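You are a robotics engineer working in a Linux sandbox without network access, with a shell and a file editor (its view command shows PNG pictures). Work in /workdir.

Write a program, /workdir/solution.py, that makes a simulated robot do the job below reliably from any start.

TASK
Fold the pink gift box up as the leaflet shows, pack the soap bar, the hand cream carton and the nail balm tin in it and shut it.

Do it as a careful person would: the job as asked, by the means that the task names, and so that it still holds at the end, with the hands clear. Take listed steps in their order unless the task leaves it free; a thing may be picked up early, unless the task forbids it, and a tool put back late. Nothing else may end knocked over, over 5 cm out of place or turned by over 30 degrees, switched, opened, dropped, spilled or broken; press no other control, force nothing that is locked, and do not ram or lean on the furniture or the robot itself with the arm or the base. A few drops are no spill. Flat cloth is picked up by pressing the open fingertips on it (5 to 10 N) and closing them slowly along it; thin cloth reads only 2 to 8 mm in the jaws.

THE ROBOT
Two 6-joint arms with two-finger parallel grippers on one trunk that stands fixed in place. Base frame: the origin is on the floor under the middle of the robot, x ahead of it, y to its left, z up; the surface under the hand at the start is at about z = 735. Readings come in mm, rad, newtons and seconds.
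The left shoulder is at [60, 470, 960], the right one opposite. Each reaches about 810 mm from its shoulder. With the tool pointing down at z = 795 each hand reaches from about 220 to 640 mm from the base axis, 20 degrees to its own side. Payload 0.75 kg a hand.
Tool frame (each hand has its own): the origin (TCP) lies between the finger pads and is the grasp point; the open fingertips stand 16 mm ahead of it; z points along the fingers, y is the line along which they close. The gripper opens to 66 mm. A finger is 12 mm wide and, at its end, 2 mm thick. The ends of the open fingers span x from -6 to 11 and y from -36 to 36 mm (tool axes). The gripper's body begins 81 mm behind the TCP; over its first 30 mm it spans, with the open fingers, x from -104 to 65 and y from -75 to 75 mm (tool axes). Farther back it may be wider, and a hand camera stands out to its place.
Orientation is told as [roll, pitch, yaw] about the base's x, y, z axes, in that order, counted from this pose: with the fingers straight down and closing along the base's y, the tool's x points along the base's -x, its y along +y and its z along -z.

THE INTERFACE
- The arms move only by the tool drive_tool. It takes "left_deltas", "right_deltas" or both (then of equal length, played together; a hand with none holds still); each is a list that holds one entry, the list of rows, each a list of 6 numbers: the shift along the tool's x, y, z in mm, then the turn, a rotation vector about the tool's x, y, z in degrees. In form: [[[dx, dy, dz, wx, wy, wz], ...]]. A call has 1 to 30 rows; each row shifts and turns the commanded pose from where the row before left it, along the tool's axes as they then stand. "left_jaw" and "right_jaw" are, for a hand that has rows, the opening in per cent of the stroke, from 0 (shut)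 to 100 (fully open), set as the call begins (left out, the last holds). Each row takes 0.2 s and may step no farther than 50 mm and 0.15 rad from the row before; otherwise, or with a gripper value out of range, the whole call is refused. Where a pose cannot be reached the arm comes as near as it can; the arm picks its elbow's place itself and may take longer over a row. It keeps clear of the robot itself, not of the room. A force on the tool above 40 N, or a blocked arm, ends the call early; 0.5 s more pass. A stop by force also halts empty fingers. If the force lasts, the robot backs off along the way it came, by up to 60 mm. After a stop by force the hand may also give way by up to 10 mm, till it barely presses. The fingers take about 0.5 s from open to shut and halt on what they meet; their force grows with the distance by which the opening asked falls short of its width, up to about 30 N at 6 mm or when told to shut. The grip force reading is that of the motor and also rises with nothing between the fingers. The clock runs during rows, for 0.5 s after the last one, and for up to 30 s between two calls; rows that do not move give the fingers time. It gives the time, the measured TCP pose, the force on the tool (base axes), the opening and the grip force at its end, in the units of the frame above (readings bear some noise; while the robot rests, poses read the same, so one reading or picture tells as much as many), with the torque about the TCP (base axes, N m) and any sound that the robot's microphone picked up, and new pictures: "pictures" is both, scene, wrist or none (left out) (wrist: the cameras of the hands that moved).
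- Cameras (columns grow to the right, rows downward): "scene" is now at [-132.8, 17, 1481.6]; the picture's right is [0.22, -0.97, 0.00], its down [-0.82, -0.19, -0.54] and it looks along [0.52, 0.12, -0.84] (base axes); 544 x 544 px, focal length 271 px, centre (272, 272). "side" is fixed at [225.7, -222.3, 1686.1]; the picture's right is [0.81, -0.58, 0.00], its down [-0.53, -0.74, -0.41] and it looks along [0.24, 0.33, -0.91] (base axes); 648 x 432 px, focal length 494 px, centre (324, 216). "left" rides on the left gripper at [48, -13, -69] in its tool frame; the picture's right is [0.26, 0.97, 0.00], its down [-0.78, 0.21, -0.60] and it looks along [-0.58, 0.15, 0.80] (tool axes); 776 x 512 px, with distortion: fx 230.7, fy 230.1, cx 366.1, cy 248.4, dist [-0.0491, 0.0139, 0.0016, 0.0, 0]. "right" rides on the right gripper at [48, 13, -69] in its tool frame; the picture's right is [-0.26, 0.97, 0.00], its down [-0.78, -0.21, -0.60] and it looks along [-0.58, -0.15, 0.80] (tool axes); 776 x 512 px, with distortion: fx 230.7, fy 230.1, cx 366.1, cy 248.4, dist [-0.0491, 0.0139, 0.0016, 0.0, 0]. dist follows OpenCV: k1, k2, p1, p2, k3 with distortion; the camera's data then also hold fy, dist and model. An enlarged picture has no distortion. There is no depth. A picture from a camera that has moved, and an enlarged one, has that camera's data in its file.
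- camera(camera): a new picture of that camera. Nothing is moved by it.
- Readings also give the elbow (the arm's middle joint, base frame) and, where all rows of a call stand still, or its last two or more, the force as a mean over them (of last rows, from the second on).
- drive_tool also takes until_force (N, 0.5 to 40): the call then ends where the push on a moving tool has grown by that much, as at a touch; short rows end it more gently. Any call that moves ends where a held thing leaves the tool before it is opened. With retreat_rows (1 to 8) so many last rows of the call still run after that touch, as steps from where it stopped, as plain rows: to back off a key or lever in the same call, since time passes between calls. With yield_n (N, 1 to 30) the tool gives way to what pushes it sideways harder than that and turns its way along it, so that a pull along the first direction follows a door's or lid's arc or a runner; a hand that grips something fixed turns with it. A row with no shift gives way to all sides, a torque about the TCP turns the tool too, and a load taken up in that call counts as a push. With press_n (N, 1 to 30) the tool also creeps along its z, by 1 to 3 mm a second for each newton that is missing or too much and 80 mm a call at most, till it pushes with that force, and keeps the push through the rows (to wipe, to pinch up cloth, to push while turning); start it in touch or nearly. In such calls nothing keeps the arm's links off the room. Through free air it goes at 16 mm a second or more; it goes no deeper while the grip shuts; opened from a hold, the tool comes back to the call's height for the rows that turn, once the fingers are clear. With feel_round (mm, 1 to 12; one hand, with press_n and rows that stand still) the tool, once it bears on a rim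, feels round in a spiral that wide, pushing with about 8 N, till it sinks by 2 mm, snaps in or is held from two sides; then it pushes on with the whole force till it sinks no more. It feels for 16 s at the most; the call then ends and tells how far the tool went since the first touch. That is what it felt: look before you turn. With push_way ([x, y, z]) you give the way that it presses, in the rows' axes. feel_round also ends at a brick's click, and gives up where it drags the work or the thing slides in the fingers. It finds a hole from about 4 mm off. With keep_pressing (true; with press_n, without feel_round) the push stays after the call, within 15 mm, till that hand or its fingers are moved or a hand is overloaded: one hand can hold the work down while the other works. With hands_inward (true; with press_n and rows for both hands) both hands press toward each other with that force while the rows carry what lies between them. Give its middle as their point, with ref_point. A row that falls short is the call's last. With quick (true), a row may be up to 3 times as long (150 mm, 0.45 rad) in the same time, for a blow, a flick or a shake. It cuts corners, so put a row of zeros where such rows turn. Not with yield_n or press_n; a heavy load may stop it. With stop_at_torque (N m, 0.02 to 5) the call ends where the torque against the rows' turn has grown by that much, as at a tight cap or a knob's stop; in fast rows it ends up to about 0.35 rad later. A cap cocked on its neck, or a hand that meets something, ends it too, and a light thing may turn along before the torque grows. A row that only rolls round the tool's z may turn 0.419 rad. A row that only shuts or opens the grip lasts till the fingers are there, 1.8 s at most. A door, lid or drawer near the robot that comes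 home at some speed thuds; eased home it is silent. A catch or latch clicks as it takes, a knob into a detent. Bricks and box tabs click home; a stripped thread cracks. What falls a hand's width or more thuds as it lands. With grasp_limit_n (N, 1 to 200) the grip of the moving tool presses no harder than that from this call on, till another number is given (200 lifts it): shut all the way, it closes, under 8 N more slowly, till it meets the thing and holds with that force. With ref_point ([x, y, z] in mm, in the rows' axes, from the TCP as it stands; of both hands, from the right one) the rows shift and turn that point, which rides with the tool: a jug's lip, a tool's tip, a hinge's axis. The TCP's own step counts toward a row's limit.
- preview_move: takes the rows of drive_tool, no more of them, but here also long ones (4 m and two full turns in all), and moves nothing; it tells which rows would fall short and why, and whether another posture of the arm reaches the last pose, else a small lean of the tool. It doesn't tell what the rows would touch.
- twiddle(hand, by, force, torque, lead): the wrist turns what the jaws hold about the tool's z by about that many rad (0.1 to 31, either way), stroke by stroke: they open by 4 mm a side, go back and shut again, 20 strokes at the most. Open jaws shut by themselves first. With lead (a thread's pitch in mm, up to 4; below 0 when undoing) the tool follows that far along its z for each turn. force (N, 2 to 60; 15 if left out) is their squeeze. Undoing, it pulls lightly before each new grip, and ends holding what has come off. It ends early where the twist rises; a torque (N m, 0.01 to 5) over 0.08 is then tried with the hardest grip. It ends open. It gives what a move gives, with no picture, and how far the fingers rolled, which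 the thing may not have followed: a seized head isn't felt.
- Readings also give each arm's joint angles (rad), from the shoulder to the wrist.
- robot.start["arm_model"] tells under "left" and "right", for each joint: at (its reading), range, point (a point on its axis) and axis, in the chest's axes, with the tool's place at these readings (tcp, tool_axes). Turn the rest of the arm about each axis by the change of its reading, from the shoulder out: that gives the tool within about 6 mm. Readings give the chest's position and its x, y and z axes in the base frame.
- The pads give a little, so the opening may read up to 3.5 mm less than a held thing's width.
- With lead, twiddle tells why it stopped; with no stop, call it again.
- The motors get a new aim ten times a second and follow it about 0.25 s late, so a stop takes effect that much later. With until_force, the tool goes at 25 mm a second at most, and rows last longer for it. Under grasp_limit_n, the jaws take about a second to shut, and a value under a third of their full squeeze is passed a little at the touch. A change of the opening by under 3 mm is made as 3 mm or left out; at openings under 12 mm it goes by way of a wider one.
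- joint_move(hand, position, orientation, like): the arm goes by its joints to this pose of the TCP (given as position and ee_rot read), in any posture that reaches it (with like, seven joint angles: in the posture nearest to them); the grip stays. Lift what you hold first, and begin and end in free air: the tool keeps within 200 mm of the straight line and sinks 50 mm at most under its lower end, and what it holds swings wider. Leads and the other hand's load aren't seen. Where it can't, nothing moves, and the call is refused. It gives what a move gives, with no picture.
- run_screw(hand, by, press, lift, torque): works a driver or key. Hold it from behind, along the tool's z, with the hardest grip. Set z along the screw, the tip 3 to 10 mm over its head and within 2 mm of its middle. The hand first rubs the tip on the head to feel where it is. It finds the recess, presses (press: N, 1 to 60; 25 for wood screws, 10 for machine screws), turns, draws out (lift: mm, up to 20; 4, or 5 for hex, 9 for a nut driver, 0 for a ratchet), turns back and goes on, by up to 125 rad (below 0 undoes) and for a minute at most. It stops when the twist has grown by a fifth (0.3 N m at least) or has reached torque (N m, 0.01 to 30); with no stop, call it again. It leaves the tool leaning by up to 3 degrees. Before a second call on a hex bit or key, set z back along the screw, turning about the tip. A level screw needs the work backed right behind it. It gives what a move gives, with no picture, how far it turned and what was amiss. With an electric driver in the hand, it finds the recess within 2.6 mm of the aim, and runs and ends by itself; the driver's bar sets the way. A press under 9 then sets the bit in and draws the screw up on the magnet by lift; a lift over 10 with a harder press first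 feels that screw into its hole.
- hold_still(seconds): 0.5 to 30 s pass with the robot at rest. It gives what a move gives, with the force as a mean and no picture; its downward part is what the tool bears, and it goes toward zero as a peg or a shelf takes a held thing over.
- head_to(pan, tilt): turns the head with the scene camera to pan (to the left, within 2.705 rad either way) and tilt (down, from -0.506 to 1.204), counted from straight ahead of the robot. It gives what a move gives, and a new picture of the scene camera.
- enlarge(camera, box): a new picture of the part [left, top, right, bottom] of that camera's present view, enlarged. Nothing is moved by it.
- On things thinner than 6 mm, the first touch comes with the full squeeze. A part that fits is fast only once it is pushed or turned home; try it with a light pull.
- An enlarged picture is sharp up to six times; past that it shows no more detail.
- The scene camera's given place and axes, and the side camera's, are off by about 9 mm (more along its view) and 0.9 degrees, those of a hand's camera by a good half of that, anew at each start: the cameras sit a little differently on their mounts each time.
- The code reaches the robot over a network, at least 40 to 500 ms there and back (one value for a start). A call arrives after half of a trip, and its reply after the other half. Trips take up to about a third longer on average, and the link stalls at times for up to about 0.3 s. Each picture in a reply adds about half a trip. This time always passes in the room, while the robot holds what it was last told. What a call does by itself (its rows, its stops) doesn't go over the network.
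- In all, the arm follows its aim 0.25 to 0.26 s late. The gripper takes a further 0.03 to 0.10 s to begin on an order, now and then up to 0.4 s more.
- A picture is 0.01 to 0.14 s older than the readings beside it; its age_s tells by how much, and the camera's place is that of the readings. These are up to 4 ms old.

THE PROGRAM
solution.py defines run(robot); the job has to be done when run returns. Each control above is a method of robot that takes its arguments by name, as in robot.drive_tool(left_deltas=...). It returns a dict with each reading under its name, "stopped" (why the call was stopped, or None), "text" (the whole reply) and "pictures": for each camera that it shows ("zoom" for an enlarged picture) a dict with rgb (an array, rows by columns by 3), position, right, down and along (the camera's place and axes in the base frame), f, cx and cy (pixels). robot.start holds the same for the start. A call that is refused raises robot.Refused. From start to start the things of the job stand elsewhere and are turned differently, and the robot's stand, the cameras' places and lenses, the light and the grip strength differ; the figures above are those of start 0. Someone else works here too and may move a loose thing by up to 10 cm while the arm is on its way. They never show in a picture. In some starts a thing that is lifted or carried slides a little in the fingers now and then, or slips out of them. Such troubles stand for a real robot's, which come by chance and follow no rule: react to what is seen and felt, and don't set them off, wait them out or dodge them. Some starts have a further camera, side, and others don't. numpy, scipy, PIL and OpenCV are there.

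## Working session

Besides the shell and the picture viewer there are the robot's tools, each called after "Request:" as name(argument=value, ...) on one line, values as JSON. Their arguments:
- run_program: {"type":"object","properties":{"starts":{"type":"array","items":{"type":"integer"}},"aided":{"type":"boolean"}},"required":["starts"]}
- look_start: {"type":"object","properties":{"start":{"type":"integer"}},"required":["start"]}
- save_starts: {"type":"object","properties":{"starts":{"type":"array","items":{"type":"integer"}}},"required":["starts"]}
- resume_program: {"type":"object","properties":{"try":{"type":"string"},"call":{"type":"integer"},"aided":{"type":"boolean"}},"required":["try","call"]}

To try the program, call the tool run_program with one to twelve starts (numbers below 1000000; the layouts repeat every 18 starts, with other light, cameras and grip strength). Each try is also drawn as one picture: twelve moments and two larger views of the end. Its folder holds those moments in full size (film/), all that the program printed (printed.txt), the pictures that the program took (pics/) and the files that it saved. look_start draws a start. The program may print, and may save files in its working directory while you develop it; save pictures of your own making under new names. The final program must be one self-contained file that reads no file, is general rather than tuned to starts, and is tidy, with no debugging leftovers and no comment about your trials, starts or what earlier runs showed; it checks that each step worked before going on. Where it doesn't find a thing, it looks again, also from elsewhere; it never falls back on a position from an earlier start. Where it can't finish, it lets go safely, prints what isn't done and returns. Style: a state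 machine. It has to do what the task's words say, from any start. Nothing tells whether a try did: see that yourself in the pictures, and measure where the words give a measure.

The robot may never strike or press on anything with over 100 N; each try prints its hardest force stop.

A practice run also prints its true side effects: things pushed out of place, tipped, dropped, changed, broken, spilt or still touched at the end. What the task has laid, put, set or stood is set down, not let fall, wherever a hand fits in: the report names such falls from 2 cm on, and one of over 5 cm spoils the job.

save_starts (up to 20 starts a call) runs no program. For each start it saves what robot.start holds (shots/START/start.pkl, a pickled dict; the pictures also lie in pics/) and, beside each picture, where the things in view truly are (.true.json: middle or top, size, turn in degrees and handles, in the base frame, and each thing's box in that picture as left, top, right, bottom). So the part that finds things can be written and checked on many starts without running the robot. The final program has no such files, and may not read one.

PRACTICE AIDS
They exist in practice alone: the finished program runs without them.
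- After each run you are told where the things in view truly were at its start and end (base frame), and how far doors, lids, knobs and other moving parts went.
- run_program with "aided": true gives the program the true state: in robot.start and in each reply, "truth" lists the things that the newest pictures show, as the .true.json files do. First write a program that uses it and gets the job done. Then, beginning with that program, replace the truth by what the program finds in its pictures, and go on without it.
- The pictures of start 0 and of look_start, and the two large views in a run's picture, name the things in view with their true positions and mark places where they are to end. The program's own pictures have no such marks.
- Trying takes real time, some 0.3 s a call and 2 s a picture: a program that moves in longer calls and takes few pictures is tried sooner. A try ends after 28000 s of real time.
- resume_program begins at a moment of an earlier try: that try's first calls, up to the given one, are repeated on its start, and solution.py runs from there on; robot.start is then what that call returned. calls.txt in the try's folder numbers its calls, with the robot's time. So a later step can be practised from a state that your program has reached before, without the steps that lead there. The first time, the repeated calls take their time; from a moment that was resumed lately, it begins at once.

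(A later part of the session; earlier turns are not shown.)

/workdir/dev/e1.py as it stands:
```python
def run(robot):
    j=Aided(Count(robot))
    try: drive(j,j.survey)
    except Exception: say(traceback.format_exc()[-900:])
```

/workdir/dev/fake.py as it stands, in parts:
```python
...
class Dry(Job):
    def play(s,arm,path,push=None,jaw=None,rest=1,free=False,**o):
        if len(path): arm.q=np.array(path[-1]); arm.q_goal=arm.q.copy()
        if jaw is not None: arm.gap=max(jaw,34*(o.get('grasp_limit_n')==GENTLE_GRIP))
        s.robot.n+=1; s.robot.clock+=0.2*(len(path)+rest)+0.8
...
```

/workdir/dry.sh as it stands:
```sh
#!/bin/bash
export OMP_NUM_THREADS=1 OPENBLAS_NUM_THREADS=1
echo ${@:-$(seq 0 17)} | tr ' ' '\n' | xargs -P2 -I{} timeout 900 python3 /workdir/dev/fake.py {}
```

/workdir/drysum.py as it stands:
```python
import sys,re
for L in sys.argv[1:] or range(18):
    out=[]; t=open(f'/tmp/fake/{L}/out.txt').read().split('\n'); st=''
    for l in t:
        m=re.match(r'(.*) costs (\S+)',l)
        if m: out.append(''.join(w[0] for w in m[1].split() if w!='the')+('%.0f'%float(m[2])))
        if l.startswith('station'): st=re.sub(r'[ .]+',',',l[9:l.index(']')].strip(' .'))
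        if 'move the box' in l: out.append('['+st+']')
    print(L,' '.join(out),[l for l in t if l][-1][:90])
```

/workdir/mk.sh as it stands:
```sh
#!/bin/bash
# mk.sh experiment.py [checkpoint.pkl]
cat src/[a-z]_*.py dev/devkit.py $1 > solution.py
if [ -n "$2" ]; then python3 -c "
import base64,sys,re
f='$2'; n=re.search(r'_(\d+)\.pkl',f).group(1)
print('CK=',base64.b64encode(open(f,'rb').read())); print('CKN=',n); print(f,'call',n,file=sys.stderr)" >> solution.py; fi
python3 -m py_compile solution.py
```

```bash
cd /workdir && sed -i "s/arm.gap=max(jaw,34\*(o.get('grasp_limit_n')==GENTLE_GRIP))/arm.gap=max(jaw,34*(o.get('grasp_limit_n')==GENTLE_GRIP),6*(o.get('grasp_limit_n')==4))/" dev/fake.py && time ./dry.sh && python3 drysum.py
```

```text
0 fr3 fr5 fl15 [363,76,-60] fl0 fl1 flbe1 frfe2 flfe3 frbeinf [315,108,-44] frbe1 rfwinf [363,76,-44] rfw3 bfwt10 [315,44,-12] bfwt2 rfwi4 fbw4 frw5 frw5 flwinf [315,76,-60] flw0 flw3 ff1 ff4 sbu0 phcc1 psb3 pnbt1 sl7 DONE 543 1383.6 21.8
1 fl0 fl0 fr4 fr6 flbe1 frfe2 flfe4 frbeinf [339,108,-44] frbe1 rfwinf [363,108,-76] rfw2 bfwt9 [387,108,-108] bfwt2 rfwi2 fbwinf [363,108,-60] fbw2 flw1 flw4 frwinf [315,140,-44] frw2 frw4 ff1 ff4 sbu1 phcc15 [363,44,-60] phcc0 psb4 pnbt1 sl7 DONE 550 1406.6 24.3
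2 fr1 fr5 fl7 [339,12,-76] fl0 fl6 frfe1 flbe2 frbe2 flfe3 rfwinf [363,12,-44] rfw3 bfwt1 rfwi2 fbw2 flw1 flwinf [267,44,-60] flw1 frw10 [267,140,-60] frw2 frw3 ff1 ff4 sbuinf [315,12,-76] sbu0 phcc0 psb1 pnbt0 slinf [339,12,-44] sl4 DONE 550 1398.2 24.1
3 fr1 fr1 fl5 fl10 [339,76,-76] fl0 frfe1 flbe2 flfe4 frbe7 rfwinf [363,12,-44] rfw3 bfwt1 rfwi2 fbw2 flw1 flwinf [315,44,-44] flw0 frw9 [339,12,4] frw2 frw3 ff1 ff3 sbu2 phcc0 psb0 pnbt0 slinf [339,12,-44] sl4 DONE 543 1368.8 24.8
4 fl14 fl13 frinf [339,140,-76] fr2 fr2 frfe2 flbe1 flfe5 frbe9 [315,76,-28] frbe1 rfwinf [363,76,-44] rfw3 bfwt10 [291,44,4] bfwt1 rfwi5 fbw6 frw3 flwinf [315,76,-60] flw0 flw2 frw13 [267,140,-60] frw3 ff1 ff4 sbuinf [315,76,-60] sbu0 phcc1 psb3 pnbt1 sl7 DONE 564 1448.2 28.1
5 fl0 fr1 fl3 fr4 frfe1 flbe1 frbe4 flfe5 rfwinf [363,44,-76] rfw2 bfwt4 rfwi1 fbwinf [363,44,-60] fbw2 flw4 flwinf [315,44,-44] flw0 frw9 [291,108,-44] frw3 frw4 ff1 ff4 sbu17 [339,44,-76] sbu0 phcc1 psb2 pnbt0 slinf [339,44,-44] sl4 DONE 550 1410.0 26.3
6 fr2 fr5 fl6 fl5 flbe1 frfe1 flfeinf [387,76,-60] flfe1 frbeinf [339,76,-28] frbe1 rfw5 bfwt9 [363,12,-44] bfwt1 rfwi2 fbw2 flw1 flwinf [339,76,-44] flw0 frw9 [315,140,-44] frw2 frw4 ff1 ff4 sbu1 phcc15 [363,44,-60] phcc0 psb3 pnbt3 sl7 DONE 550 1394.6 21.1
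7 fr2 fr3 fl15 [363,204,-44] fl1 fl1 flbe1 frbe1 flfeinf [363,204,-12] flfe1 frfe2 rfw3 bfwtinf [315,44,-12] bfwt2 rfwi4 fbw4 frw5 frw5 flwinf [339,204,-28] flw1 flw2 ff1 ff4 sbu1 phcc0 psb3 pnbtinf [315,108,-76] pnbt2 slinf [363,172,-44] sl4 DONE 550 1391.6 42.3
8 fr5 fr4 fl14 [339,236,-76] fl1 fl1 flbe4 flfe9 [363,204,-60] frbe1 flfe5 frfeinf [315,300,4] frfe2 rfwinf [339,236,-28] rfw2 bfwtinf [291,76,4] bfwt4 rfwi4 fbw4 frw4 flwinf [315,236,-60] flw0 flw0 frw3 ff1 ff4 sbu0 phcc0 psb0 pnbt2 slinf [339,204,-44] sl6 DONE 558 1411.4 38.1
9 fl0 fl1 fr2 fr4 flbe1 frfe1 flfe8 [387,76,-28] flfe1 frbe3 rfw3 bfwtinf [363,12,-44] bfwt1 rfwi1 fbw2 flw1 flwinf [339,76,-44] flw0 frw9 [267,140,-60] frw2 frw3 ff1 ff4 sbuinf [363,76,-60] sbu0 phcc2 psbinf [339,12,-60] psb1 pnbt0 sl7 DONE 550 1392.4 18.1
10 fr0 fr1 fl2 fl1 flbe1 frfe1 flfe4 frbe5 rfw5 bfwt3 rfwi2 fbw3 flwinf [363,-20,-28] flw0 flw2 frwinf [363,-52,4] frw1 frw3 ff0 ff3 sbu3 phcc0 psb1 pnbt0 slinf [339,12,-44] sl4 DONE 529 1353.4 19.5
11 fr2 fr2 flinf [363,140,-44] fl1 fl0 flbe1 frbe2 flfe10 [363,140,-12] flfe1 frfe6 rfw4 bfwtinf [315,44,-12] bfwt2 rfwi4 fbw4 frw5 frw5 flwinf [363,140,-44] flw0 flw2 ff1 ff4 sbu1 phcc16 [315,76,4] phcc0 psb13 [315,76,-60] psb0 pnbt6 sl7 DONE 550 1410.6 28.6
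12 fr4 fr4 flinf [363,108,-44] fl0 fl0 flbe1 frbe3 frfe7 [339,108,-60] frfe2 flfeinf [363,172,-12] flfe1 rfw4 bfwtinf [315,44,-12] bfwt2 rfwi4 fbw4 frw5 frw5 flwinf [267,172,-60] flw1 flw2 ff1 ff4 sbuinf [291,172,-60] sbu1 phcc2 psb11 [291,172,-76] psb2 pnbtinf [291,108,-76] pnbt2 slinf [339,140,-44] sl4 DONE 571 1455.8 35.1
13 fr15 fr15 fl24 [339,172,-76] fl1 fl1 flbe4 flfe8 frfeinf [315,140,-60] frfe2 frbe4 rfwinf [363,140,-44] rfw3 bfwt10 [315,44,-12] bfwt2 rfwi4 fbw4 frw5 frw5 flwinf [267,140,-76] flw0 flw2 ff1 ff4 sbu15 [291,140,-76] sbu0 phcc0 psbinf [291,76,-76] psb1 pnbt0 slinf [339,108,-44] sl4 DONE 573 1459.8 34.9
14 fl4 fl7 fr24 [315,-20,-92] fr1 fr2 frbe1 flbe1 flfe2 frfeinf [339,-20,-92] frfe1 rfw19 [363,12,-124] rfw4 bfwt2 rfwi2 fbw3 flwinf [267,44,-76] flw1 flw4 frwinf [291,44,-140] frw0 frw5 ff0 ff4 sbu24 [291,-20,-108] sbu0 phcc0 psb0 pnbt0 slinf [339,-20,-140] sl4 DONE 557 1413.4 26.7
15 fl1 fl1 fr2 fr3 flbe1 frbe1 flfeinf [387,172,-60] flfe1 frfeinf [363,236,-12] frfe2 rfw2 bfwtinf [387,204,-92] bfwt5 rfwi4 fbw11 [339,236,-44] fbw2 flw1 flw0 frw4 frw6 ff1 ff4 sbu0 phccinf [339,140,-44] phcc5 psbinf [291,108,-76] psb5 pnbt1 slinf [363,172,-44] sl4 DONE 559 1414.0 49.0
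16 fr2 fr2 fl16 [339,268,-76] fl1 fl1 flbe5 flfe11 [387,204,-60] flfe1 frbe2 frfeinf [339,268,4] frfe1 rfw2 bfwtinf [315,108,20] bfwt6 rfwi4 fbw10 [315,268,-60] fbw2 flw0 flw0 frw1 frw3 ff1 ff4 sbu0 phccinf [315,140,-60] phcc4 psb1 pnbt1 sl8 [363,172,-44] sl4 DONE 558 1411.0 51.8
17 fr2 fr3 fl6 fl6 flbe1 frbe1 flfeinf [363,140,-12] flfe1 frfe6 rfw4 bfwtinf [315,44,-12] bfwt2 rfwi4 fbw4 frw5 frw5 flwinf [315,140,-44] flw1 flw2 ff1 ff4 sbu1 phcc1 psbinf [315,76,-76] psb2 pnbt0 slinf [339,140,-44] sl4 DONE 543 1365.8 29.7
real	4m41.750s
user	9m2.746s
sys	0m5.188s
```

```bash
cd /workdir && ./mk.sh dev/e1.py
```

```text
(no output)
```

Request:
run_program(starts=[23,28,29,31,32,33,34,35,38,42,45,48], aided=true)

```text
start 23: the program ran to its end; ended at 1983 s after 806 calls; force stops 0; side effects: none; picture: runs/054_start23/film.png
truly, at the start (base frame, mm): pink gift box middle [344.0, 34.0, 736.0], turned -71.0 degrees; soap bar middle [568.0, -235.0, 749.0], turned 152.0 degrees; pink gift box inside top [345.0, 34.0, 737.0], turned -71.0 degrees; hand cream carton middle [470.0, -223.0, 749.0], turned -126.0 degrees; nail balm tin middle [517.0, -309.0, 748.0], turned 146.0 degrees; gift goods tray middle [513.0, -252.0, 739.0], turned 146.0 degrees; pink gift box front wall middle [263.0, 6.0, 736.0], turned to -0.0 degrees (shut 90.0, open 0.0); pink gift box left front ear middle [225.0, 111.0, 736.0], turned to -0.0 degrees (shut 90.0, open 0.0); pink gift box left side middle [307.0, 140.0, 736.0], turned to -0.0 degrees (shut 90.0, open 0.0); pink gift box wall top middle [236.0, -4.0, 736.0], turned to -0.0 degrees (shut 90.0, open 0.0); pink gift box inner wall middle [209.0, -13.0, 736.0], turned to -0.0 degrees (shut 90.0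, open 0.0); pink gift box back wall middle [425.0, 62.0, 736.0], turned to -0.0 degrees (shut 90.0, open 0.0); pink gift box left back ear middle [387.0, 167.0, 736.0], turned to 0.0 degrees (shut 90.0, open 0.0); pink gift box right front ear middle [298.0, -100.0, 736.0], turned to -0.0 degrees (shut 90.0, open 0.0); pink gift box right side middle [380.0, -72.0, 736.0], turned to -0.0 degrees (shut 90.0, open 0.0); pink gift box right back ear middle [460.0, -44.0, 736.0], turned to 0.0 degrees (shut 90.0, open 0.0)
truly, at the end (base frame, mm): pink gift box middle [337.0, 36.0, 736.0], turned -45.0 degrees; soap bar middle [311.0, 67.0, 747.0], turned -44.0 degrees; pink gift box inside top [338.0, 37.0, 737.0], turned -45.0 degrees; hand cream carton middle [347.0, 33.0, 747.0], turned -136.0 degrees; nail balm tin middle [373.0, 1.0, 746.0], turned 175.0 degrees; gift goods tray middle [513.0, -252.0, 739.0], turned 146.0 degrees; pink gift box left back ear middle [336.0, 118.0, 762.0], turned to 89.5 degrees (shut 90.0, open 0.0); pink gift box left lid wing middle [281.0, 96.0, 767.0], turned to 91.6 degrees (shut 90.0, open 0.0); pink gift box left side middle [276.0, 97.0, 762.0], turned to 89.9 degrees (shut 90.0, open 0.0); pink gift box back wall middle [380.0, 80.0, 762.0], turned to 87.8 degrees (shut 90.0, open 0.0); pink gift box lid middle [341.0, 40.0, 786.0], turned to 93.8 degrees (shut 90.0, open 0.0); pink gift box right front ear middle [337.0, -44.0, 762.0], turned to 89.6 degrees (shut 90.0, open 0.0)
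truly, parts that move: pink gift box front wall turns from 90 (shut) to 0 (open) degrees: -0 at the start, -0 to 89.7 on the way, 89.5 at the end; pink gift box left front ear turns from 90 (shut) to 0 (open) degrees: -0 at the start, -19.6 to 148.7 on the way, 89.6 at the end; pink gift box left side turns from 90 (shut) to 0 (open) degrees: -0 at the start, -0 to 146.2 on the way, 89.9 at the end; pink gift box wall top turns from 90 (shut) to 0 (open) degrees: -0 at the start, -0 to 99.7 on the way, 87.8 at the end; pink gift box inner wall turns from 90 (shut) to 0 (open) degrees: -0 at the start, -0 to 103.3 on the way, 91.4 at the end; pink gift box back wall turns from 90 (shut) to 0 (open) degrees: -0 at the start, -4.3 to 90.5 on the way, 87.8 at the end; pink gift box left back ear turns from 90 (shut) to 0 (open) degrees: 0 at the start, -19.7 to 147.9 on the way, 89.5 at the end; pink gift box right front ear turns from 90 (shut) to 0 (open) degrees: -0 at the start, -24 to 147.9 on the way, 89.6 at the end

start 28: the program ran to its end; ended at 1507 s after 622 calls; force stops 0; side effects: none; picture: runs/054_start28/film.png
truly, at the start (base frame, mm): pink gift box middle [360.0, -26.0, 736.0], turned -50.0 degrees; soap bar middle [662.0, -126.0, 749.0], turned 165.0 degrees; pink gift box inside top [361.0, -26.0, 737.0], turned -50.0 degrees; hand cream carton middle [564.0, -137.0, 749.0], turned -113.0 degrees; nail balm tin middle [630.0, -210.0, 748.0], turned 159.0 degrees; pink gift box left side middle [288.0, 60.0, 736.0], turned to -0.0 degrees (shut 90.0, open 0.0); pink gift box back wall middle [426.0, 28.0, 736.0], turned to -0.0 degrees (shut 90.0, open 0.0); pink gift box left back ear middle [354.0, 114.0,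 736.0], turned to 0.0 degrees (shut 90.0, open 0.0); pink gift box front wall middle [294.0, -81.0, 736.0], turned to -0.0 degrees (shut 90.0, open 0.0); pink gift box left front ear middle [222.0, 4.0, 736.0], turned to -0.0 degrees (shut 90.0, open 0.0); pink gift box lid middle [489.0, 81.0, 736.0], turned to -0.0 degrees (shut 90.0, open 0.0); pink gift box left lid wing middle [426.0, 161.0, 736.0], turned to 0.0 degrees (shut 90.0, open 0.0); pink gift box wall top middle [272.0, -99.0, 736.0], turned to -0.0 degrees (shut 90.0, open 0.0); pink gift box right side middle [431.0, -113.0, 736.0], turned to -0.0 degrees (shut 90.0, open 0.0); pink gift box right back ear middle [496.0, -58.0, 736.0], turned to 0.0 degrees (shut 90.0, open 0.0); pink gift box inner wall middle [250.0, -117.0, 736.0], turned to -0.0 degrees (shut 90.0, open 0.0)
truly, at the end (base frame, mm): pink gift box middle [356.0, -40.0, 769.0], turned 14.0 degrees; soap bar middle [662.0, -126.0, 749.0], turned 165.0 degrees; pink gift box inside top [356.0, -38.0, 769.0], turned 14.0 degrees; hand cream carton middle [564.0, -137.0, 749.0], turned -113.0 degrees; nail balm tin middle [630.0, -210.0, 748.0], turned 159.0 degrees; pink gift box lid flap middle [301.0, 189.0, 736.0], turned to 0.2 degrees (shut 90.0, open 0.0); pink gift box left front ear middle [309.0, -86.0, 822.0], turned to 89.6 degrees (shut 90.0, open 0.0); pink gift box right lid wing middle [417.0, 141.0, 740.0], turned to 11.9 degrees (shut 90.0, open 0.0); pink gift box front wall middle [364.0, -74.0, 824.0], turned to 89.5 degrees (shut 90.0, open 0.0); pink gift box inner wall middle [363.0, -70.0, 821.0], turned to 91.6 degrees (shut 90.0, open 0.0); pink gift box wall top middle [361.0, -59.0, 844.0], turned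 to 87.6 degrees (shut 90.0, open 0.0); pink gift box lid middle [319.0, 114.0, 736.0], turned to -0.0 degrees (shut 90.0, open 0.0); pink gift box left lid wing middle [240.0, 98.0, 755.0], turned to 95.8 degrees (shut 90.0, open 0.0); pink gift box right front ear middle [420.0, -59.0, 822.0], turned to 89.6 degrees (shut 90.0, open 0.0); pink gift box left side middle [269.0, -46.0, 791.0], turned to 89.6 degrees (shut 90.0, open 0.0)
truly, parts that move: pink gift box left side turns from 90 (shut) to 0 (open) degrees: -0 at the start, -0 to 143.7 on the way, 89.6 at the end; pink gift box back wall turns from 90 (shut) to 0 (open) degrees: -0 at the start, -4.3 to 83.1 on the way, 33.5 at the end; pink gift box left back ear turns from 90 (shut) to 0 (open) degrees: 0 at the start, -7.1 to 147.3 on the way, 86 at the end; pink gift box front wall turns from 90 (shut) to 0 (open) degrees: -0 at the start, -1.1 to 89.7 on the way, 89.5 at the end; pink gift box left front ear turns from 90 (shut) to 0 (open) degrees: -0 at the start, -7.1 to 148 on the way, 89.6 at the end; pink gift box lid turns from 90 (shut) to 0 (open) degrees: -0 at the start, -0.3 to 4.3 on the way, -0 at the end; pink gift box left lid wing turns from 90 (shut) to 0 (open) degrees: 0 at the start, 0 to 160.7 on the way, 95.8 at the end; pink gift box wall top turns from 90 (shut) to 0 (open) degrees: -0 at the start, -0.2 to 99.6 on the way, 87.6 at the end

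start 29: the program ran to its end; ended at 2022 s after 811 calls; force stops 2, the hardest at 47 N; side effects: none; picture: runs/054_start29/film.png
truly, at the start (base frame, mm): pink gift box middle [337.0, 143.0, 736.0], turned -26.0 degrees; soap bar middle [591.0, -142.0, 749.0], turned 114.0 degrees; pink gift box inside top [338.0, 144.0, 737.0], turned -26.0 degrees; hand cream carton middle [521.0, -73.0, 749.0], turned -164.0 degrees; nail balm tin middle [506.0, -170.0, 748.0], turned 108.0 degrees; pink gift box back wall middle [374.0, 220.0, 736.0], turned to -0.0 degrees (shut 90.0, open 0.0); pink gift box right back ear middle [475.0, 170.0, 736.0], turned to 0.0 degrees (shut 90.0, open 0.0); pink gift box lid middle [410.0, 293.0, 736.0], turned to -0.0 degrees (shut 90.0, open 0.0); pink gift box right side middle [438.0, 94.0, 736.0], turned to -0.0 degrees (shut 90.0, open 0.0); pink gift box left back ear middle [274.0, 268.0, 736.0], turned to 0.0 degrees (shut 90.0, open 0.0); pink gift box left side middle [236.0, 191.0, 736.0], turned to -0.0 degrees (shut 90.0, open 0.0); pink gift box front wall middle [300.0, 65.0, 736.0], turned to -0.0 degrees (shut 90.0, open 0.0); pink gift box right lid wing middle [503.0, 252.0, 736.0], turned to 0.0 degrees (shut 90.0, open 0.0); pink gift box left lid wing middle [320.0, 341.0, 736.0], turned to 0.0 degrees (shut 90.0, open 0.0); pink gift box wall top middle [287.0, 40.0, 736.0], turned to -0.0 degrees (shut 90.0, open 0.0); pink gift box right front ear middle [400.0, 16.0, 736.0], turned to -0.0 degrees (shut 90.0, open 0.0)
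truly, at the end (base frame, mm): pink gift box middle [319.0, 76.0, 736.0], turned -59.0 degrees; soap bar middle [342.0, 40.0, 747.0], turned 122.0 degrees; pink gift box inside top [320.0, 76.0, 737.0], turned -59.0 degrees; hand cream carton middle [314.0, 83.0, 747.0], turned -149.0 degrees; nail balm tin middle [295.0, 118.0, 746.0], turned 110.0 degrees; pink gift box left back ear middle [338.0, 156.0, 762.0], turned to 89.5 degrees (shut 90.0, open 0.0); pink gift box left lid wing middle [280.0, 146.0, 768.0], turned to 96.9 degrees (shut 90.0, open 0.0); pink gift box left side middle [275.0, 150.0, 762.0], turned to 89.4 degrees (shut 90.0, open 0.0); gift box leaflet middle [655.0, 396.0, 868.0], turned -45.0 degrees; pink gift box back wall middle [371.0, 107.0, 762.0], turned to 87.8 degrees (shut 90.0, open 0.0); pink gift box lid middle [324.0, 79.0, 787.0], turned to 93.3 degrees (shut 90.0, open 0.0); pink gift box left front ear middle [241.0, 95.0, 762.0], turned to 89.6 degrees (shut 90.0, open 0.0); pink gift box wall top middle [270.0, 46.0, 788.0], turned to 89.8 degrees (shut 90.0, open 0.0); pink gift box right back ear middle [399.0, 56.0, 762.0], turned to 89.5 degrees (shut 90.0, open 0.0); pink gift box lid flap middle [276.0, 49.0, 764.0], turned to 86.5 degrees (shut 90.0, open 0.0); pink gift box inner wall middle [273.0, 47.0, 762.0], turned to 89.4 degrees (shut 90.0, open 0.0)
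truly, parts that move: pink gift box back wall turns from 90 (shut) to 0 (open) degrees: -0 at the start, -2.2 to 90.5 on the way, 87.8 at the end; pink gift box right back ear turns from 90 (shut) to 0 (open) degrees: 0 at the start, -9.6 to 147.6 on the way, 89.5 at the end; pink gift box lid turns from 90 (shut) to 0 (open) degrees: -0 at the start, -0.4 to 93.3 on the way, 93.3 at the end; pink gift box right side turns from 90 (shut) to 0 (open) degrees: -0 at the start, -0 to 145.2 on the way, 89.4 at the end; pink gift box left back ear turns from 90 (shut) to 0 (open) degrees: 0 at the start, -21.5 to 147.5 on the way, 89.5 at the end; pink gift box left side turns from 90 (shut) to 0 (open) degrees: -0 at the start, -0 to 146.7 on the way, 89.4 at the end; pink gift box front wall turns from 90 (shut) to 0 (open) degrees: -0 at the start, -3.3 to 90.5 on the way, 89.5 at the end; pink gift box right lid wing turns from 90 (shut) to 0 (open) degrees: 0 at the start, 0 to 155.3 on the way, 92.8 at the end

start 31: the program ran to its end; ended at 856 s after 383 calls; force stops 0; side effects: none; picture: runs/054_start31/film.png
truly, at the start (base frame, mm): pink gift box middle [274.0, 149.0, 736.0], turned -81.0 degrees; soap bar middle [547.0, -80.0, 750.0], turned 82.0 degrees; pink gift box inside top [275.0, 149.0, 737.0], turned -81.0 degrees; hand cream carton middle [526.0, 16.0, 751.0], turned 164.0 degrees; nail balm tin middle [460.0, -58.0, 749.0], turned 76.0 degrees; pink gift box back wall middle [359.0, 163.0, 736.0], turned to -0.0 degrees (shut 90.0, open 0.0); pink gift box right back ear middle [376.0, 53.0, 736.0], turned to -0.0 degrees (shut 90.0, open 0.0); pink gift box right side middle [293.0, 38.0, 736.0], turned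 to 0.0 degrees (shut 90.0, open 0.0); pink gift box lid middle [440.0, 177.0, 736.0], turned to 0.0 degrees (shut 90.0, open 0.0); pink gift box front wall middle [190.0, 135.0, 736.0], turned to 0.0 degrees (shut 90.0, open 0.0); pink gift box left back ear middle [340.0, 273.0, 736.0], turned to -0.0 degrees (shut 90.0, open 0.0); pink gift box left side middle [256.0, 260.0, 736.0], turned to -0.0 degrees (shut 90.0, open 0.0); pink gift box right lid wing middle [460.0, 77.0, 736.0], turned to -0.1 degrees (shut 90.0, open 0.0); pink gift box wall top middle [162.0, 130.0, 736.0], turned to 0.0 degrees (shut 90.0, open 0.0); pink gift box right front ear middle [207.0, 25.0, 736.0], turned to 0.0 degrees (shut 90.0, open 0.0); pink gift box left lid wing middle [426.0, 278.0, 736.0], turned to -0.0 degrees (shut 90.0, open 0.0)
truly, at the end (base frame, mm): pink gift box middle [310.0, 237.0, 736.0], turned -96.0 degrees; soap bar middle [541.0, -86.0, 749.0], turned 85.0 degrees; pink gift box inside top [311.0, 237.0, 737.0], turned -96.0 degrees; hand cream carton middle [513.0, 9.0, 749.0], turned 166.0 degrees; nail balm tin middle [452.0, -68.0, 748.0], turned 79.0 degrees; pink gift box left side middle [319.0, 326.0, 762.0], turned to 81.0 degrees (shut 90.0, open 0.0); pink gift box left front ear middle [233.0, 335.0, 762.0], turned to 1.0 degrees (shut 90.0, open 0.0); pink gift box left back ear middle [404.0, 317.0, 761.0], turned to 0.2 degrees (shut 90.0, open 0.0); pink gift box left lid wing middle [491.0, 320.0, 736.0], turned to 0.1 degrees (shut 90.0, open 0.0); pink gift box front wall middle [225.0, 246.0, 736.0], turned to 0.0 degrees (shut 90.0, open 0.0); pink gift box back wall middle [395.0, 228.0, 736.0], turned to 0.0 degrees (shut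 90.0, open 0.0); pink gift box wall top middle [196.0, 249.0, 736.0], turned to -0.0 degrees (shut 90.0, open 0.0); gift box leaflet middle [611.0, 423.0, 868.0], turned -39.0 degrees; pink gift box inner wall middle [169.0, 252.0, 736.0], turned to 0.0 degrees (shut 90.0, open 0.0); pink gift box lid middle [477.0, 219.0, 736.0], turned to -0.0 degrees (shut 90.0, open 0.0); pink gift box right side middle [298.0, 128.0, 747.0], turned to 26.1 degrees (shut 90.0, open 0.0)
truly, parts that move: pink gift box back wall turns from 90 (shut) to 0 (open) degrees: -0 at the start, -1.5 to 0.1 on the way, 0 at the end; pink gift box right back ear turns from 90 (shut) to 0 (open) degrees: -0 at the start, -0 to -0 on the way, 0 at the end; pink gift box right side turns from 90 (shut) to 0 (open) degrees: 0 at the start, 0 to 53.5 on the way, 26.1 at the end; pink gift box lid turns from 90 (shut) to 0 (open) degrees: 0 at the start, -0.1 to 0.9 on the way, -0 at the end; pink gift box front wall turns from 90 (shut) to 0 (open) degrees: 0 at the start, -0.1 to 0.9 on the way, 0 at the end; pink gift box left back ear turns from 90 (shut) to 0 (open) degrees: -0 at the start, -11.2 to 0.2 on the way, 0.2 at the end; pink gift box left side turns from 90 (shut) to 0 (open) degrees: -0 at the start, -0 to 146.1 on the way, 81 at the end; pink gift box right lid wing turns from 90 (shut) to 0 (open) degrees: -0.1 at the start, -1.3 to 1.4 on the way, 0.3 at the end

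start 32: the program ran to its end; ended at 1883 s after 798 calls; force stops 1, the hardest at 46 N; side effects: none; picture: runs/054_start32/film.png
truly, at the start (base frame, mm): pink gift box middle [280.0, -9.0, 736.0], turned -104.0 degrees; soap bar middle [442.0, -280.0, 749.0], turned 176.0 degrees; pink gift box inside top [281.0, -9.0, 737.0], turned -104.0 degrees; hand cream carton middle [348.0, -310.0, 749.0], turned -102.0 degrees; nail balm tin middle [427.0, -369.0, 748.0], turned 170.0 degrees; pink gift box back wall middle [363.0, -29.0, 736.0], turned to -0.0 degrees (shut 90.0, open 0.0); pink gift box right side middle [253.0, -117.0, 736.0], turned to -0.0 degrees (shut 90.0, open 0.0); pink gift box front wall middle [197.0, 12.0, 736.0], turned to -0.0 degrees (shut 90.0, open 0.0); pink gift box right back ear middle [336.0, -137.0, 736.0], turned to 0.0 degrees (shut 90.0, open 0.0); pink gift box right front ear middle [169.0, -96.0, 736.0], turned to -0.0 degrees (shut 90.0, open 0.0); pink gift box wall top middle [169.0, 19.0, 736.0], turned to -0.0 degrees (shut 90.0, open 0.0); pink gift box left side middle [307.0, 100.0, 736.0], turned to -0.0 degrees (shut 90.0, open 0.0); pink gift box inner wall middle [142.0, 25.0, 736.0], turned to -0.0 degrees (shut 90.0, open 0.0); gift goods tray middle [399.0, -318.0, 739.0], turned 170.0 degrees; pink gift box left back ear middle [389.0, 80.0, 736.0], turned to 0.0 degrees (shut 90.0, open 0.0); pink gift box lid middle [443.0, -49.0, 736.0], turned to -0.0 degrees (shut 90.0, open 0.0)
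truly, at the end (base frame, mm): pink gift box middle [313.0, -16.0, 736.0], turned -140.0 degrees; soap bar middle [347.0, 9.0, 747.0], turned 40.0 degrees; pink gift box inside top [314.0, -17.0, 737.0], turned -140.0 degrees; hand cream carton middle [309.0, -25.0, 747.0], turned 129.0 degrees; nail balm tin middle [279.0, -48.0, 746.0], turned -82.0 degrees; gift goods tray middle [399.0, -318.0, 739.0], turned 170.0 degrees; pink gift box right back ear middle [305.0, -97.0, 762.0], turned to 89.6 degrees (shut 90.0, open 0.0); pink gift box right lid wing middle [254.0, -70.0, 766.0], turned to 96.2 degrees (shut 90.0, open 0.0); pink gift box left front ear middle [319.0, 65.0, 762.0], turned to 89.6 degrees (shut 90.0, open 0.0); pink gift box right side middle [247.0, -71.0, 762.0], turned to 89.6 degrees (shut 90.0, open 0.0); pink gift box back wall middle [352.0, -62.0, 762.0], turned to 87.8 degrees (shut 90.0, open 0.0); pink gift box wall top middle [276.0, 28.0, 788.0], turned to 87.5 degrees (shut 90.0, open 0.0)
truly, parts that move: pink gift box back wall turns from 90 (shut) to 0 (open) degrees: -0 at the start, -5.9 to 90.5 on the way, 87.8 at the end; pink gift box right side turns from 90 (shut) to 0 (open) degrees: -0 at the start, -0 to 149.6 on the way, 89.6 at the end; pink gift box front wall turns from 90 (shut) to 0 (open) degrees: -0 at the start, -0 to 90.6 on the way, 89.5 at the end; pink gift box right back ear turns from 90 (shut) to 0 (open) degrees: 0 at the start, -27.7 to 146.7 on the way, 89.6 at the end; pink gift box right front ear turns from 90 (shut) to 0 (open) degrees: -0 at the start, -27.7 to 148.6 on the way, 89.6 at the end; pink gift box wall top turns from 90 (shut) to 0 (open) degrees: -0 at the start, -0 to 99.6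 on the way, 87.5 at the end; pink gift box left side turns from 90 (shut) to 0 (open) degrees: -0 at the start, -0 to 149.5 on the way, 90.3 at the end; pink gift box inner wall turns from 90 (shut) to 0 (open) degrees: -0 at the start, -0 to 105.6 on the way, 91.7 at the end

start 33: the program ran to its end; ended at 628 s after 250 calls; force stops 0; side effects: none; picture: runs/054_start33/film.png
truly, at the start (base frame, mm): pink gift box middle [360.0, 236.0, 736.0], turned -55.0 degrees; soap bar middle [477.0, -120.0, 749.0], turned -26.0 degrees; pink gift box inside top [361.0, 237.0, 737.0], turned -55.0 degrees; hand cream carton middle [575.0, -129.0, 749.0], turned 56.0 degrees; nail balm tin middle [524.0, -44.0, 748.0], turned -32.0 degrees; pink gift box right front ear middle [353.0, 95.0, 736.0], turned to -0.0 degrees (shut 90.0, open 0.0); pink gift box front wall middle [289.0, 187.0, 736.0], turned to -0.0 degrees (shut 90.0, open 0.0); pink gift box wall top middle [266.0, 171.0, 736.0], turned to -0.0 degrees (shut 90.0, open 0.0); pink gift box inner wall middle [243.0, 155.0, 736.0], turned to -0.0 degrees (shut 90.0, open 0.0); pink gift box right side middle [424.0, 144.0, 736.0], turned to -0.0 degrees (shut 90.0, open 0.0); pink gift box left front ear middle [225.0, 278.0, 736.0], turned to -0.0 degrees (shut 90.0, open 0.0); pink gift box right back ear middle [493.0, 194.0, 736.0], turned to 0.0 degrees (shut 90.0, open 0.0); pink gift box back wall middle [430.0, 285.0, 736.0], turned to -0.0 degrees (shut 90.0, open 0.0); pink gift box left side middle [295.0, 328.0, 736.0], turned to -0.0 degrees (shut 90.0, open 0.0); pink gift box left back ear middle [365.0, 377.0, 736.0], turned to 0.0 degrees (shut 90.0, open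 0.0); pink gift box lid middle [497.0, 333.0, 736.0], turned to -0.0 degrees (shut 90.0, open 0.0)
truly, at the end (base frame, mm): pink gift box middle [323.0, 282.0, 736.0], turned -59.0 degrees; soap bar middle [477.0, -120.0, 749.0], turned -26.0 degrees; pink gift box inside top [324.0, 283.0, 737.0], turned -59.0 degrees; hand cream carton middle [575.0, -129.0, 749.0], turned 56.0 degrees; nail balm tin middle [524.0, -44.0, 748.0], turned -32.0 degrees; pink gift box left back ear middle [349.0, 404.0, 761.0], turned to -7.5 degrees (shut 90.0, open 0.0); pink gift box left side middle [278.0, 357.0, 762.0], turned to 86.9 degrees (shut 90.0, open 0.0); pink gift box left lid wing middle [417.0, 458.0, 736.0], turned to 0.0 degrees (shut 90.0, open 0.0); pink gift box back wall middle [397.0, 327.0, 736.0], turned to -0.0 degrees (shut 90.0, open 0.0); pink gift box left front ear middle [203.0, 315.0, 762.0], turned to -6.4 degrees (shut 90.0, open 0.0); pink gift box lid middle [467.0, 369.0, 736.0], turned to 0.0 degrees (shut 90.0, open 0.0); pink gift box right back ear middle [450.0, 238.0, 755.0], turned to 0.1 degrees (shut 90.0, open 0.0); pink gift box front wall middle [250.0, 238.0, 736.0], turned to 0.1 degrees (shut 90.0, open 0.0); pink gift box lid flap middle [533.0, 410.0, 736.0], turned to 0.0 degrees (shut 90.0, open 0.0); pink gift box right side middle [377.0, 194.0, 755.0], turned to 47.2 degrees (shut 90.0, open 0.0); pink gift box wall top middle [226.0, 223.0, 736.0], turned to -0.0 degrees (shut 90.0, open 0.0)
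truly, parts that move: pink gift box right front ear turns from 90 (shut) to 0 (open) degrees: -0 at the start, -0 to 0.1 on the way, 0.1 at the end; pink gift box front wall turns from 90 (shut) to 0 (open) degrees: -0 at the start, -0 to 0.2 on the way, 0.1 at the end; pink gift box wall top turns from 90 (shut) to 0 (open) degrees: -0 at the start, -0 to -0 on the way, -0 at the end; pink gift box inner wall turns from 90 (shut) to 0 (open) degrees: -0 at the start, -0 to -0 on the way, -0 at the end; pink gift box right side turns from 90 (shut) to 0 (open) degrees: -0 at the start, -0 to 85.7 on the way, 47.2 at the end; pink gift box left front ear turns from 90 (shut) to 0 (open) degrees: -0 at the start, -21.7 to -0 on the way, -6.4 at the end; pink gift box right back ear turns from 90 (shut) to 0 (open) degrees: 0 at the start, 0 to 0.1 on the way, 0.1 at the end; pink gift box back wall turns from 90 (shut) to 0 (open) degrees: -0 at the start, -0 to 0.1 on the way, -0 at the end

start 34: the program ran to its end; ended at 447 s after 192 calls; force stops 0; side effects: none; picture: runs/054_start34/film.png
truly, at the start (base frame, mm): pink gift box middle [316.0, 256.0, 736.0], turned -66.0 degrees; soap bar middle [522.0, 39.0, 749.0], turned -71.0 degrees; pink gift box inside top [317.0, 256.0, 737.0], turned -66.0 degrees; hand cream carton middle [585.0, -36.0, 749.0], turned 11.0 degrees; nail balm tin middle [609.0, 59.0, 748.0], turned -77.0 degrees; pink gift box back wall middle [394.0, 290.0, 736.0], turned to -0.0 degrees (shut 90.0, open 0.0); pink gift box lid middle [470.0, 323.0, 736.0], turned to -0.0 degrees (shut 90.0, open 0.0); pink gift box right lid wing middle [513.0, 231.0, 736.0], turned to 0.0 degrees (shut 90.0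, open 0.0); pink gift box right back ear middle [439.0, 188.0, 736.0], turned to 0.0 degrees (shut 90.0, open 0.0); pink gift box left lid wing middle [432.0, 418.0, 736.0], turned to 0.0 degrees (shut 90.0, open 0.0); pink gift box left back ear middle [349.0, 392.0, 736.0], turned to 0.0 degrees (shut 90.0, open 0.0); pink gift box lid flap middle [541.0, 354.0, 736.0], turned to -0.0 degrees (shut 90.0, open 0.0); pink gift box right side middle [361.0, 153.0, 736.0], turned to -0.0 degrees (shut 90.0, open 0.0); pink gift box left side middle [271.0, 358.0, 736.0], turned to -0.0 degrees (shut 90.0, open 0.0); pink gift box front wall middle [237.0, 221.0, 736.0], turned to -0.0 degrees (shut 90.0, open 0.0); gift box leaflet middle [601.0, 528.0, 868.0], turned -40.0 degrees
truly, at the end (base frame, mm): pink gift box middle [302.0, 297.0, 736.0], turned -76.0 degrees; soap bar middle [522.0, 39.0, 749.0], turned -71.0 degrees; pink gift box inside top [303.0, 297.0, 737.0], turned -76.0 degrees; hand cream carton middle [585.0, -36.0, 749.0], turned 11.0 degrees; nail balm tin middle [609.0, 59.0, 748.0], turned -77.0 degrees; pink gift box left back ear middle [357.0, 426.0, 736.0], turned to 0.0 degrees (shut 90.0, open 0.0); pink gift box left side middle [275.0, 406.0, 736.0], turned to 0.0 degrees (shut 90.0, open 0.0); pink gift box back wall middle [385.0, 318.0, 736.0], turned to 0.0 degrees (shut 90.0, open 0.0); pink gift box left lid wing middle [443.0, 437.0, 736.0], turned to 0.0 degrees (shut 90.0, open 0.0); pink gift box left front ear middle [191.0, 385.0, 736.0], turned to 0.0 degrees (shut 90.0, open 0.0); pink gift box lid middle [465.0, 338.0, 736.0], turned to -0.0 degrees (shut 90.0, open 0.0); pink gift box front wall middle [219.0, 276.0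, 736.0], turned to 0.0 degrees (shut 90.0, open 0.0); pink gift box right back ear middle [410.0, 217.0, 755.0], turned to 0.0 degrees (shut 90.0, open 0.0); pink gift box right side middle [327.0, 196.0, 755.0], turned to 46.4 degrees (shut 90.0, open 0.0); pink gift box wall top middle [191.0, 269.0, 736.0], turned to -0.0 degrees (shut 90.0, open 0.0); gift box leaflet middle [601.0, 528.0, 868.0], turned -40.0 degrees
truly, parts that move: pink gift box back wall turns from 90 (shut) to 0 (open) degrees: -0 at the start, -0 to 0.1 on the way, 0 at the end; pink gift box lid turns from 90 (shut) to 0 (open) degrees: -0 at the start, -0.1 to -0 on the way, -0 at the end; pink gift box right lid wing turns from 90 (shut) to 0 (open) degrees: 0 at the start, 0 to 0.4 on the way, 0.4 at the end; pink gift box right back ear turns from 90 (shut) to 0 (open) degrees: 0 at the start, 0 to 0 on the way, 0 at the end; pink gift box left lid wing turns from 90 (shut) to 0 (open) degrees: 0 at the start, 0 to 0 on the way, 0 at the end; pink gift box left back ear turns from 90 (shut) to 0 (open) degrees: 0 at the start, 0 to 0 on the way, 0 at the end; pink gift box lid flap turns from 90 (shut) to 0 (open) degrees: -0 at the start, -0 to -0 on the way, 0 at the end; pink gift box right side turns from 90 (shut) to 0 (open) degrees: -0 at the start, -0 to 88.9 on the way, 46.4 at the end

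start 35: the program ran to its end; ended at 1779 s after 811 calls; force stops 0; side effects: none; picture: runs/054_start35/film.png
truly, at the start (base frame, mm): pink gift box middle [334.0, 167.0, 736.0], turned -51.0 degrees; soap bar middle [587.0, -135.0, 749.0], turned 80.0 degrees; pink gift box inside top [335.0, 168.0, 737.0], turned -51.0 degrees; hand cream carton middle [569.0, -38.0, 749.0], turned 162.0 degrees; nail balm tin middle [501.0, -110.0, 748.0], turned 74.0 degrees; pink gift box back wall middle [401.0, 221.0, 736.0], turned to -0.0 degrees (shut 90.0, open 0.0); pink gift box right side middle [405.0, 80.0, 736.0], turned to -0.0 degrees (shut 90.0, open 0.0); pink gift box right back ear middle [471.0, 133.0, 736.0], turned to 0.0 degrees (shut 90.0, open 0.0); pink gift box lid middle [465.0, 272.0, 736.0], turned to -0.0 degrees (shut 90.0, open 0.0); pink gift box front wall middle [268.0, 113.0, 736.0], turned to -0.0 degrees (shut 90.0, open 0.0); pink gift box left side middle [264.0, 254.0, 736.0], turned to -0.0 degrees (shut 90.0, open 0.0); pink gift box left back ear middle [330.0, 307.0, 736.0], turned to 0.0 degrees (shut 90.0, open 0.0); pink gift box wall top middle [246.0, 95.0, 736.0], turned to -0.0 degrees (shut 90.0, open 0.0); pink gift box right lid wing middle [531.0, 195.0, 736.0], turned to 0.0 degrees (shut 90.0, open 0.0); pink gift box right front ear middle [337.0, 26.0, 736.0], turned to -0.0 degrees (shut 90.0, open 0.0); pink gift box left lid wing middle [404.0, 353.0, 736.0], turned to 0.0 degrees (shut 90.0, open 0.0)
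truly, at the end (base frame, mm): pink gift box middle [341.0, 140.0, 736.0], turned -44.0 degrees; soap bar middle [312.0, 170.0, 747.0], turned 136.0 degrees; pink gift box inside top [342.0, 140.0, 737.0], turned -44.0 degrees; hand cream carton middle [350.0, 140.0, 747.0], turned 47.0 degrees; nail balm tin middle [377.0, 105.0, 746.0], turned 179.0 degrees; pink gift box left back ear middle [339.0, 221.0, 762.0], turned to 89.5 degrees (shut 90.0, open 0.0); pink gift box left lid wing middle [285.0, 198.0, 768.0], turned to 94.5 degrees (shut 90.0, open 0.0); pink gift box left side middle [279.0, 200.0, 762.0], turned to 89.7 degrees (shut 90.0, open 0.0); pink gift box back wall middle [383.0, 183.0, 762.0], turned to 87.7 degrees (shut 90.0, open 0.0); gift box leaflet middle [622.0, 389.0, 868.0], turned -51.0 degrees; pink gift box lid middle [345.0, 144.0, 787.0], turned to 92.8 degrees (shut 90.0, open 0.0); pink gift box left front ear middle [260.0, 138.0, 762.0], turned to 89.6 degrees (shut 90.0, open 0.0); pink gift box right back ear middle [423.0, 140.0, 762.0], turned to 89.5 degrees (shut 90.0, open 0.0); pink gift box wall top middle [301.0, 98.0, 788.0], turned to 87.9 degrees (shut 90.0, open 0.0); pink gift box lid flap middle [305.0, 103.0, 765.0], turned to 87.1 degrees (shut 90.0, open 0.0); pink gift box inner wall middle [303.0, 100.0, 763.0], turned to 91.3 degrees (shut 90.0, open 0.0)
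truly, parts that move: pink gift box back wall turns from 90 (shut) to 0 (open) degrees: -0 at the start, -4.8 to 90.5 on the way, 87.7 at the end; pink gift box right side turns from 90 (shut) to 0 (open) degrees: -0 at the start, -0 to 141.1 on the way, 89.6 at the end; pink gift box right back ear turns from 90 (shut) to 0 (open) degrees: 0 at the start, -5.5 to 148.6 on the way, 89.5 at the end; pink gift box lid turns from 90 (shut) to 0 (open) degrees: -0 at the start, -0.4 to 92.8 on the way, 92.8 at the end; pink gift box front wall turns from 90 (shut) to 0 (open) degrees: -0 at the start, -0.9 to 90.9 on the way, 89.5 at the end; pink gift box left side turns from 90 (shut) to 0 (open) degrees: -0 at the start, -0 to 148.5 on the way, 89.7 at the end; pink gift box left back ear turns from 90 (shut) to 0 (open) degrees: 0 at the start, -26.5 to 148.1 on the way, 89.5 at the end; pink gift box wall top turns from 90 (shut) to 0 (open) degrees: -0 at the start, -0.2 to 92 on the way, 87.9 at the end

start 38: the program ran to its end; ended at 1396 s after 606 calls; force stops 0; side effects: none; picture: runs/054_start38/film.png
truly, at the start (base frame, mm): pink gift box middle [312.0, 28.0, 736.0], turned -80.0 degrees; soap bar middle [482.0, -274.0, 749.0], turned 122.0 degrees; pink gift box inside top [313.0, 28.0, 737.0], turned -80.0 degrees; hand cream carton middle [402.0, -215.0, 749.0], turned -156.0 degrees; nail balm tin middle [401.0, -314.0, 748.0], turned 116.0 degrees; gift goods tray middle [426.0, -262.0, 739.0], turned 116.0 degrees; pink gift box back wall middle [396.0, 43.0, 736.0], turned to -0.0 degrees (shut 90.0, open 0.0); pink gift box right side middle [332.0, -82.0, 736.0], turned to -0.0 degrees (shut 90.0, open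 0.0); pink gift box right back ear middle [415.0, -67.0, 736.0], turned to 0.0 degrees (shut 90.0, open 0.0); pink gift box front wall middle [227.0, 12.0, 736.0], turned to -0.0 degrees (shut 90.0, open 0.0); pink gift box left side middle [291.0, 138.0, 736.0], turned to -0.0 degrees (shut 90.0, open 0.0); pink gift box lid middle [477.0, 58.0, 736.0], turned to -0.0 degrees (shut 90.0, open 0.0); pink gift box left back ear middle [375.0, 153.0, 736.0], turned to 0.0 degrees (shut 90.0, open 0.0); pink gift box wall top middle [199.0, 7.0, 736.0], turned to -0.0 degrees (shut 90.0, open 0.0); pink gift box right lid wing middle [498.0, -41.0, 736.0], turned to 0.0 degrees (shut 90.0, open 0.0); pink gift box right front ear middle [247.0, -98.0, 736.0], turned to -0.0 degrees (shut 90.0, open 0.0)
truly, at the end (base frame, mm): pink gift box middle [259.0, 270.0, 769.0], turned -92.0 degrees; soap bar middle [482.0, -274.0, 749.0], turned 122.0 degrees; pink gift box inside top [261.0, 270.0, 769.0], turned -92.0 degrees; hand cream carton middle [402.0, -215.0, 749.0], turned -156.0 degrees; nail balm tin middle [401.0, -314.0, 748.0], turned 116.0 degrees; pink gift box left front ear middle [228.0, 328.0, 822.0], turned to 89.6 degrees (shut 90.0, open 0.0); pink gift box left side middle [276.0, 356.0, 791.0], turned to 89.1 degrees (shut 90.0, open 0.0); pink gift box wall top middle [240.0, 270.0, 844.0], turned to 87.3 degrees (shut 90.0, open 0.0); pink gift box inner wall middle [229.0, 271.0, 821.0], turned to 91.9 degrees (shut 90.0, open 0.0); pink gift box front wall middle [224.0, 271.0, 824.0], turned to 89.5 degrees (shut 90.0, open 0.0); pink gift box left back ear middle [325.0, 327.0, 758.0], turned to 85.5 degrees (shut 90.0, open 0.0); pink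 gift box left lid wing middle [423.0, 346.0, 755.0], turned to 95.0 degrees (shut 90.0, open 0.0); pink gift box right front ear middle [224.0, 214.0, 822.0], turned to 89.6 degrees (shut 90.0, open 0.0); pink gift box back wall middle [335.0, 268.0, 736.0], turned to 33.5 degrees (shut 90.0, open 0.0); pink gift box lid middle [417.0, 265.0, 736.0], turned to -0.0 degrees (shut 90.0, open 0.0); pink gift box right back ear middle [321.0, 209.0, 758.0], turned to 86.4 degrees (shut 90.0, open 0.0)
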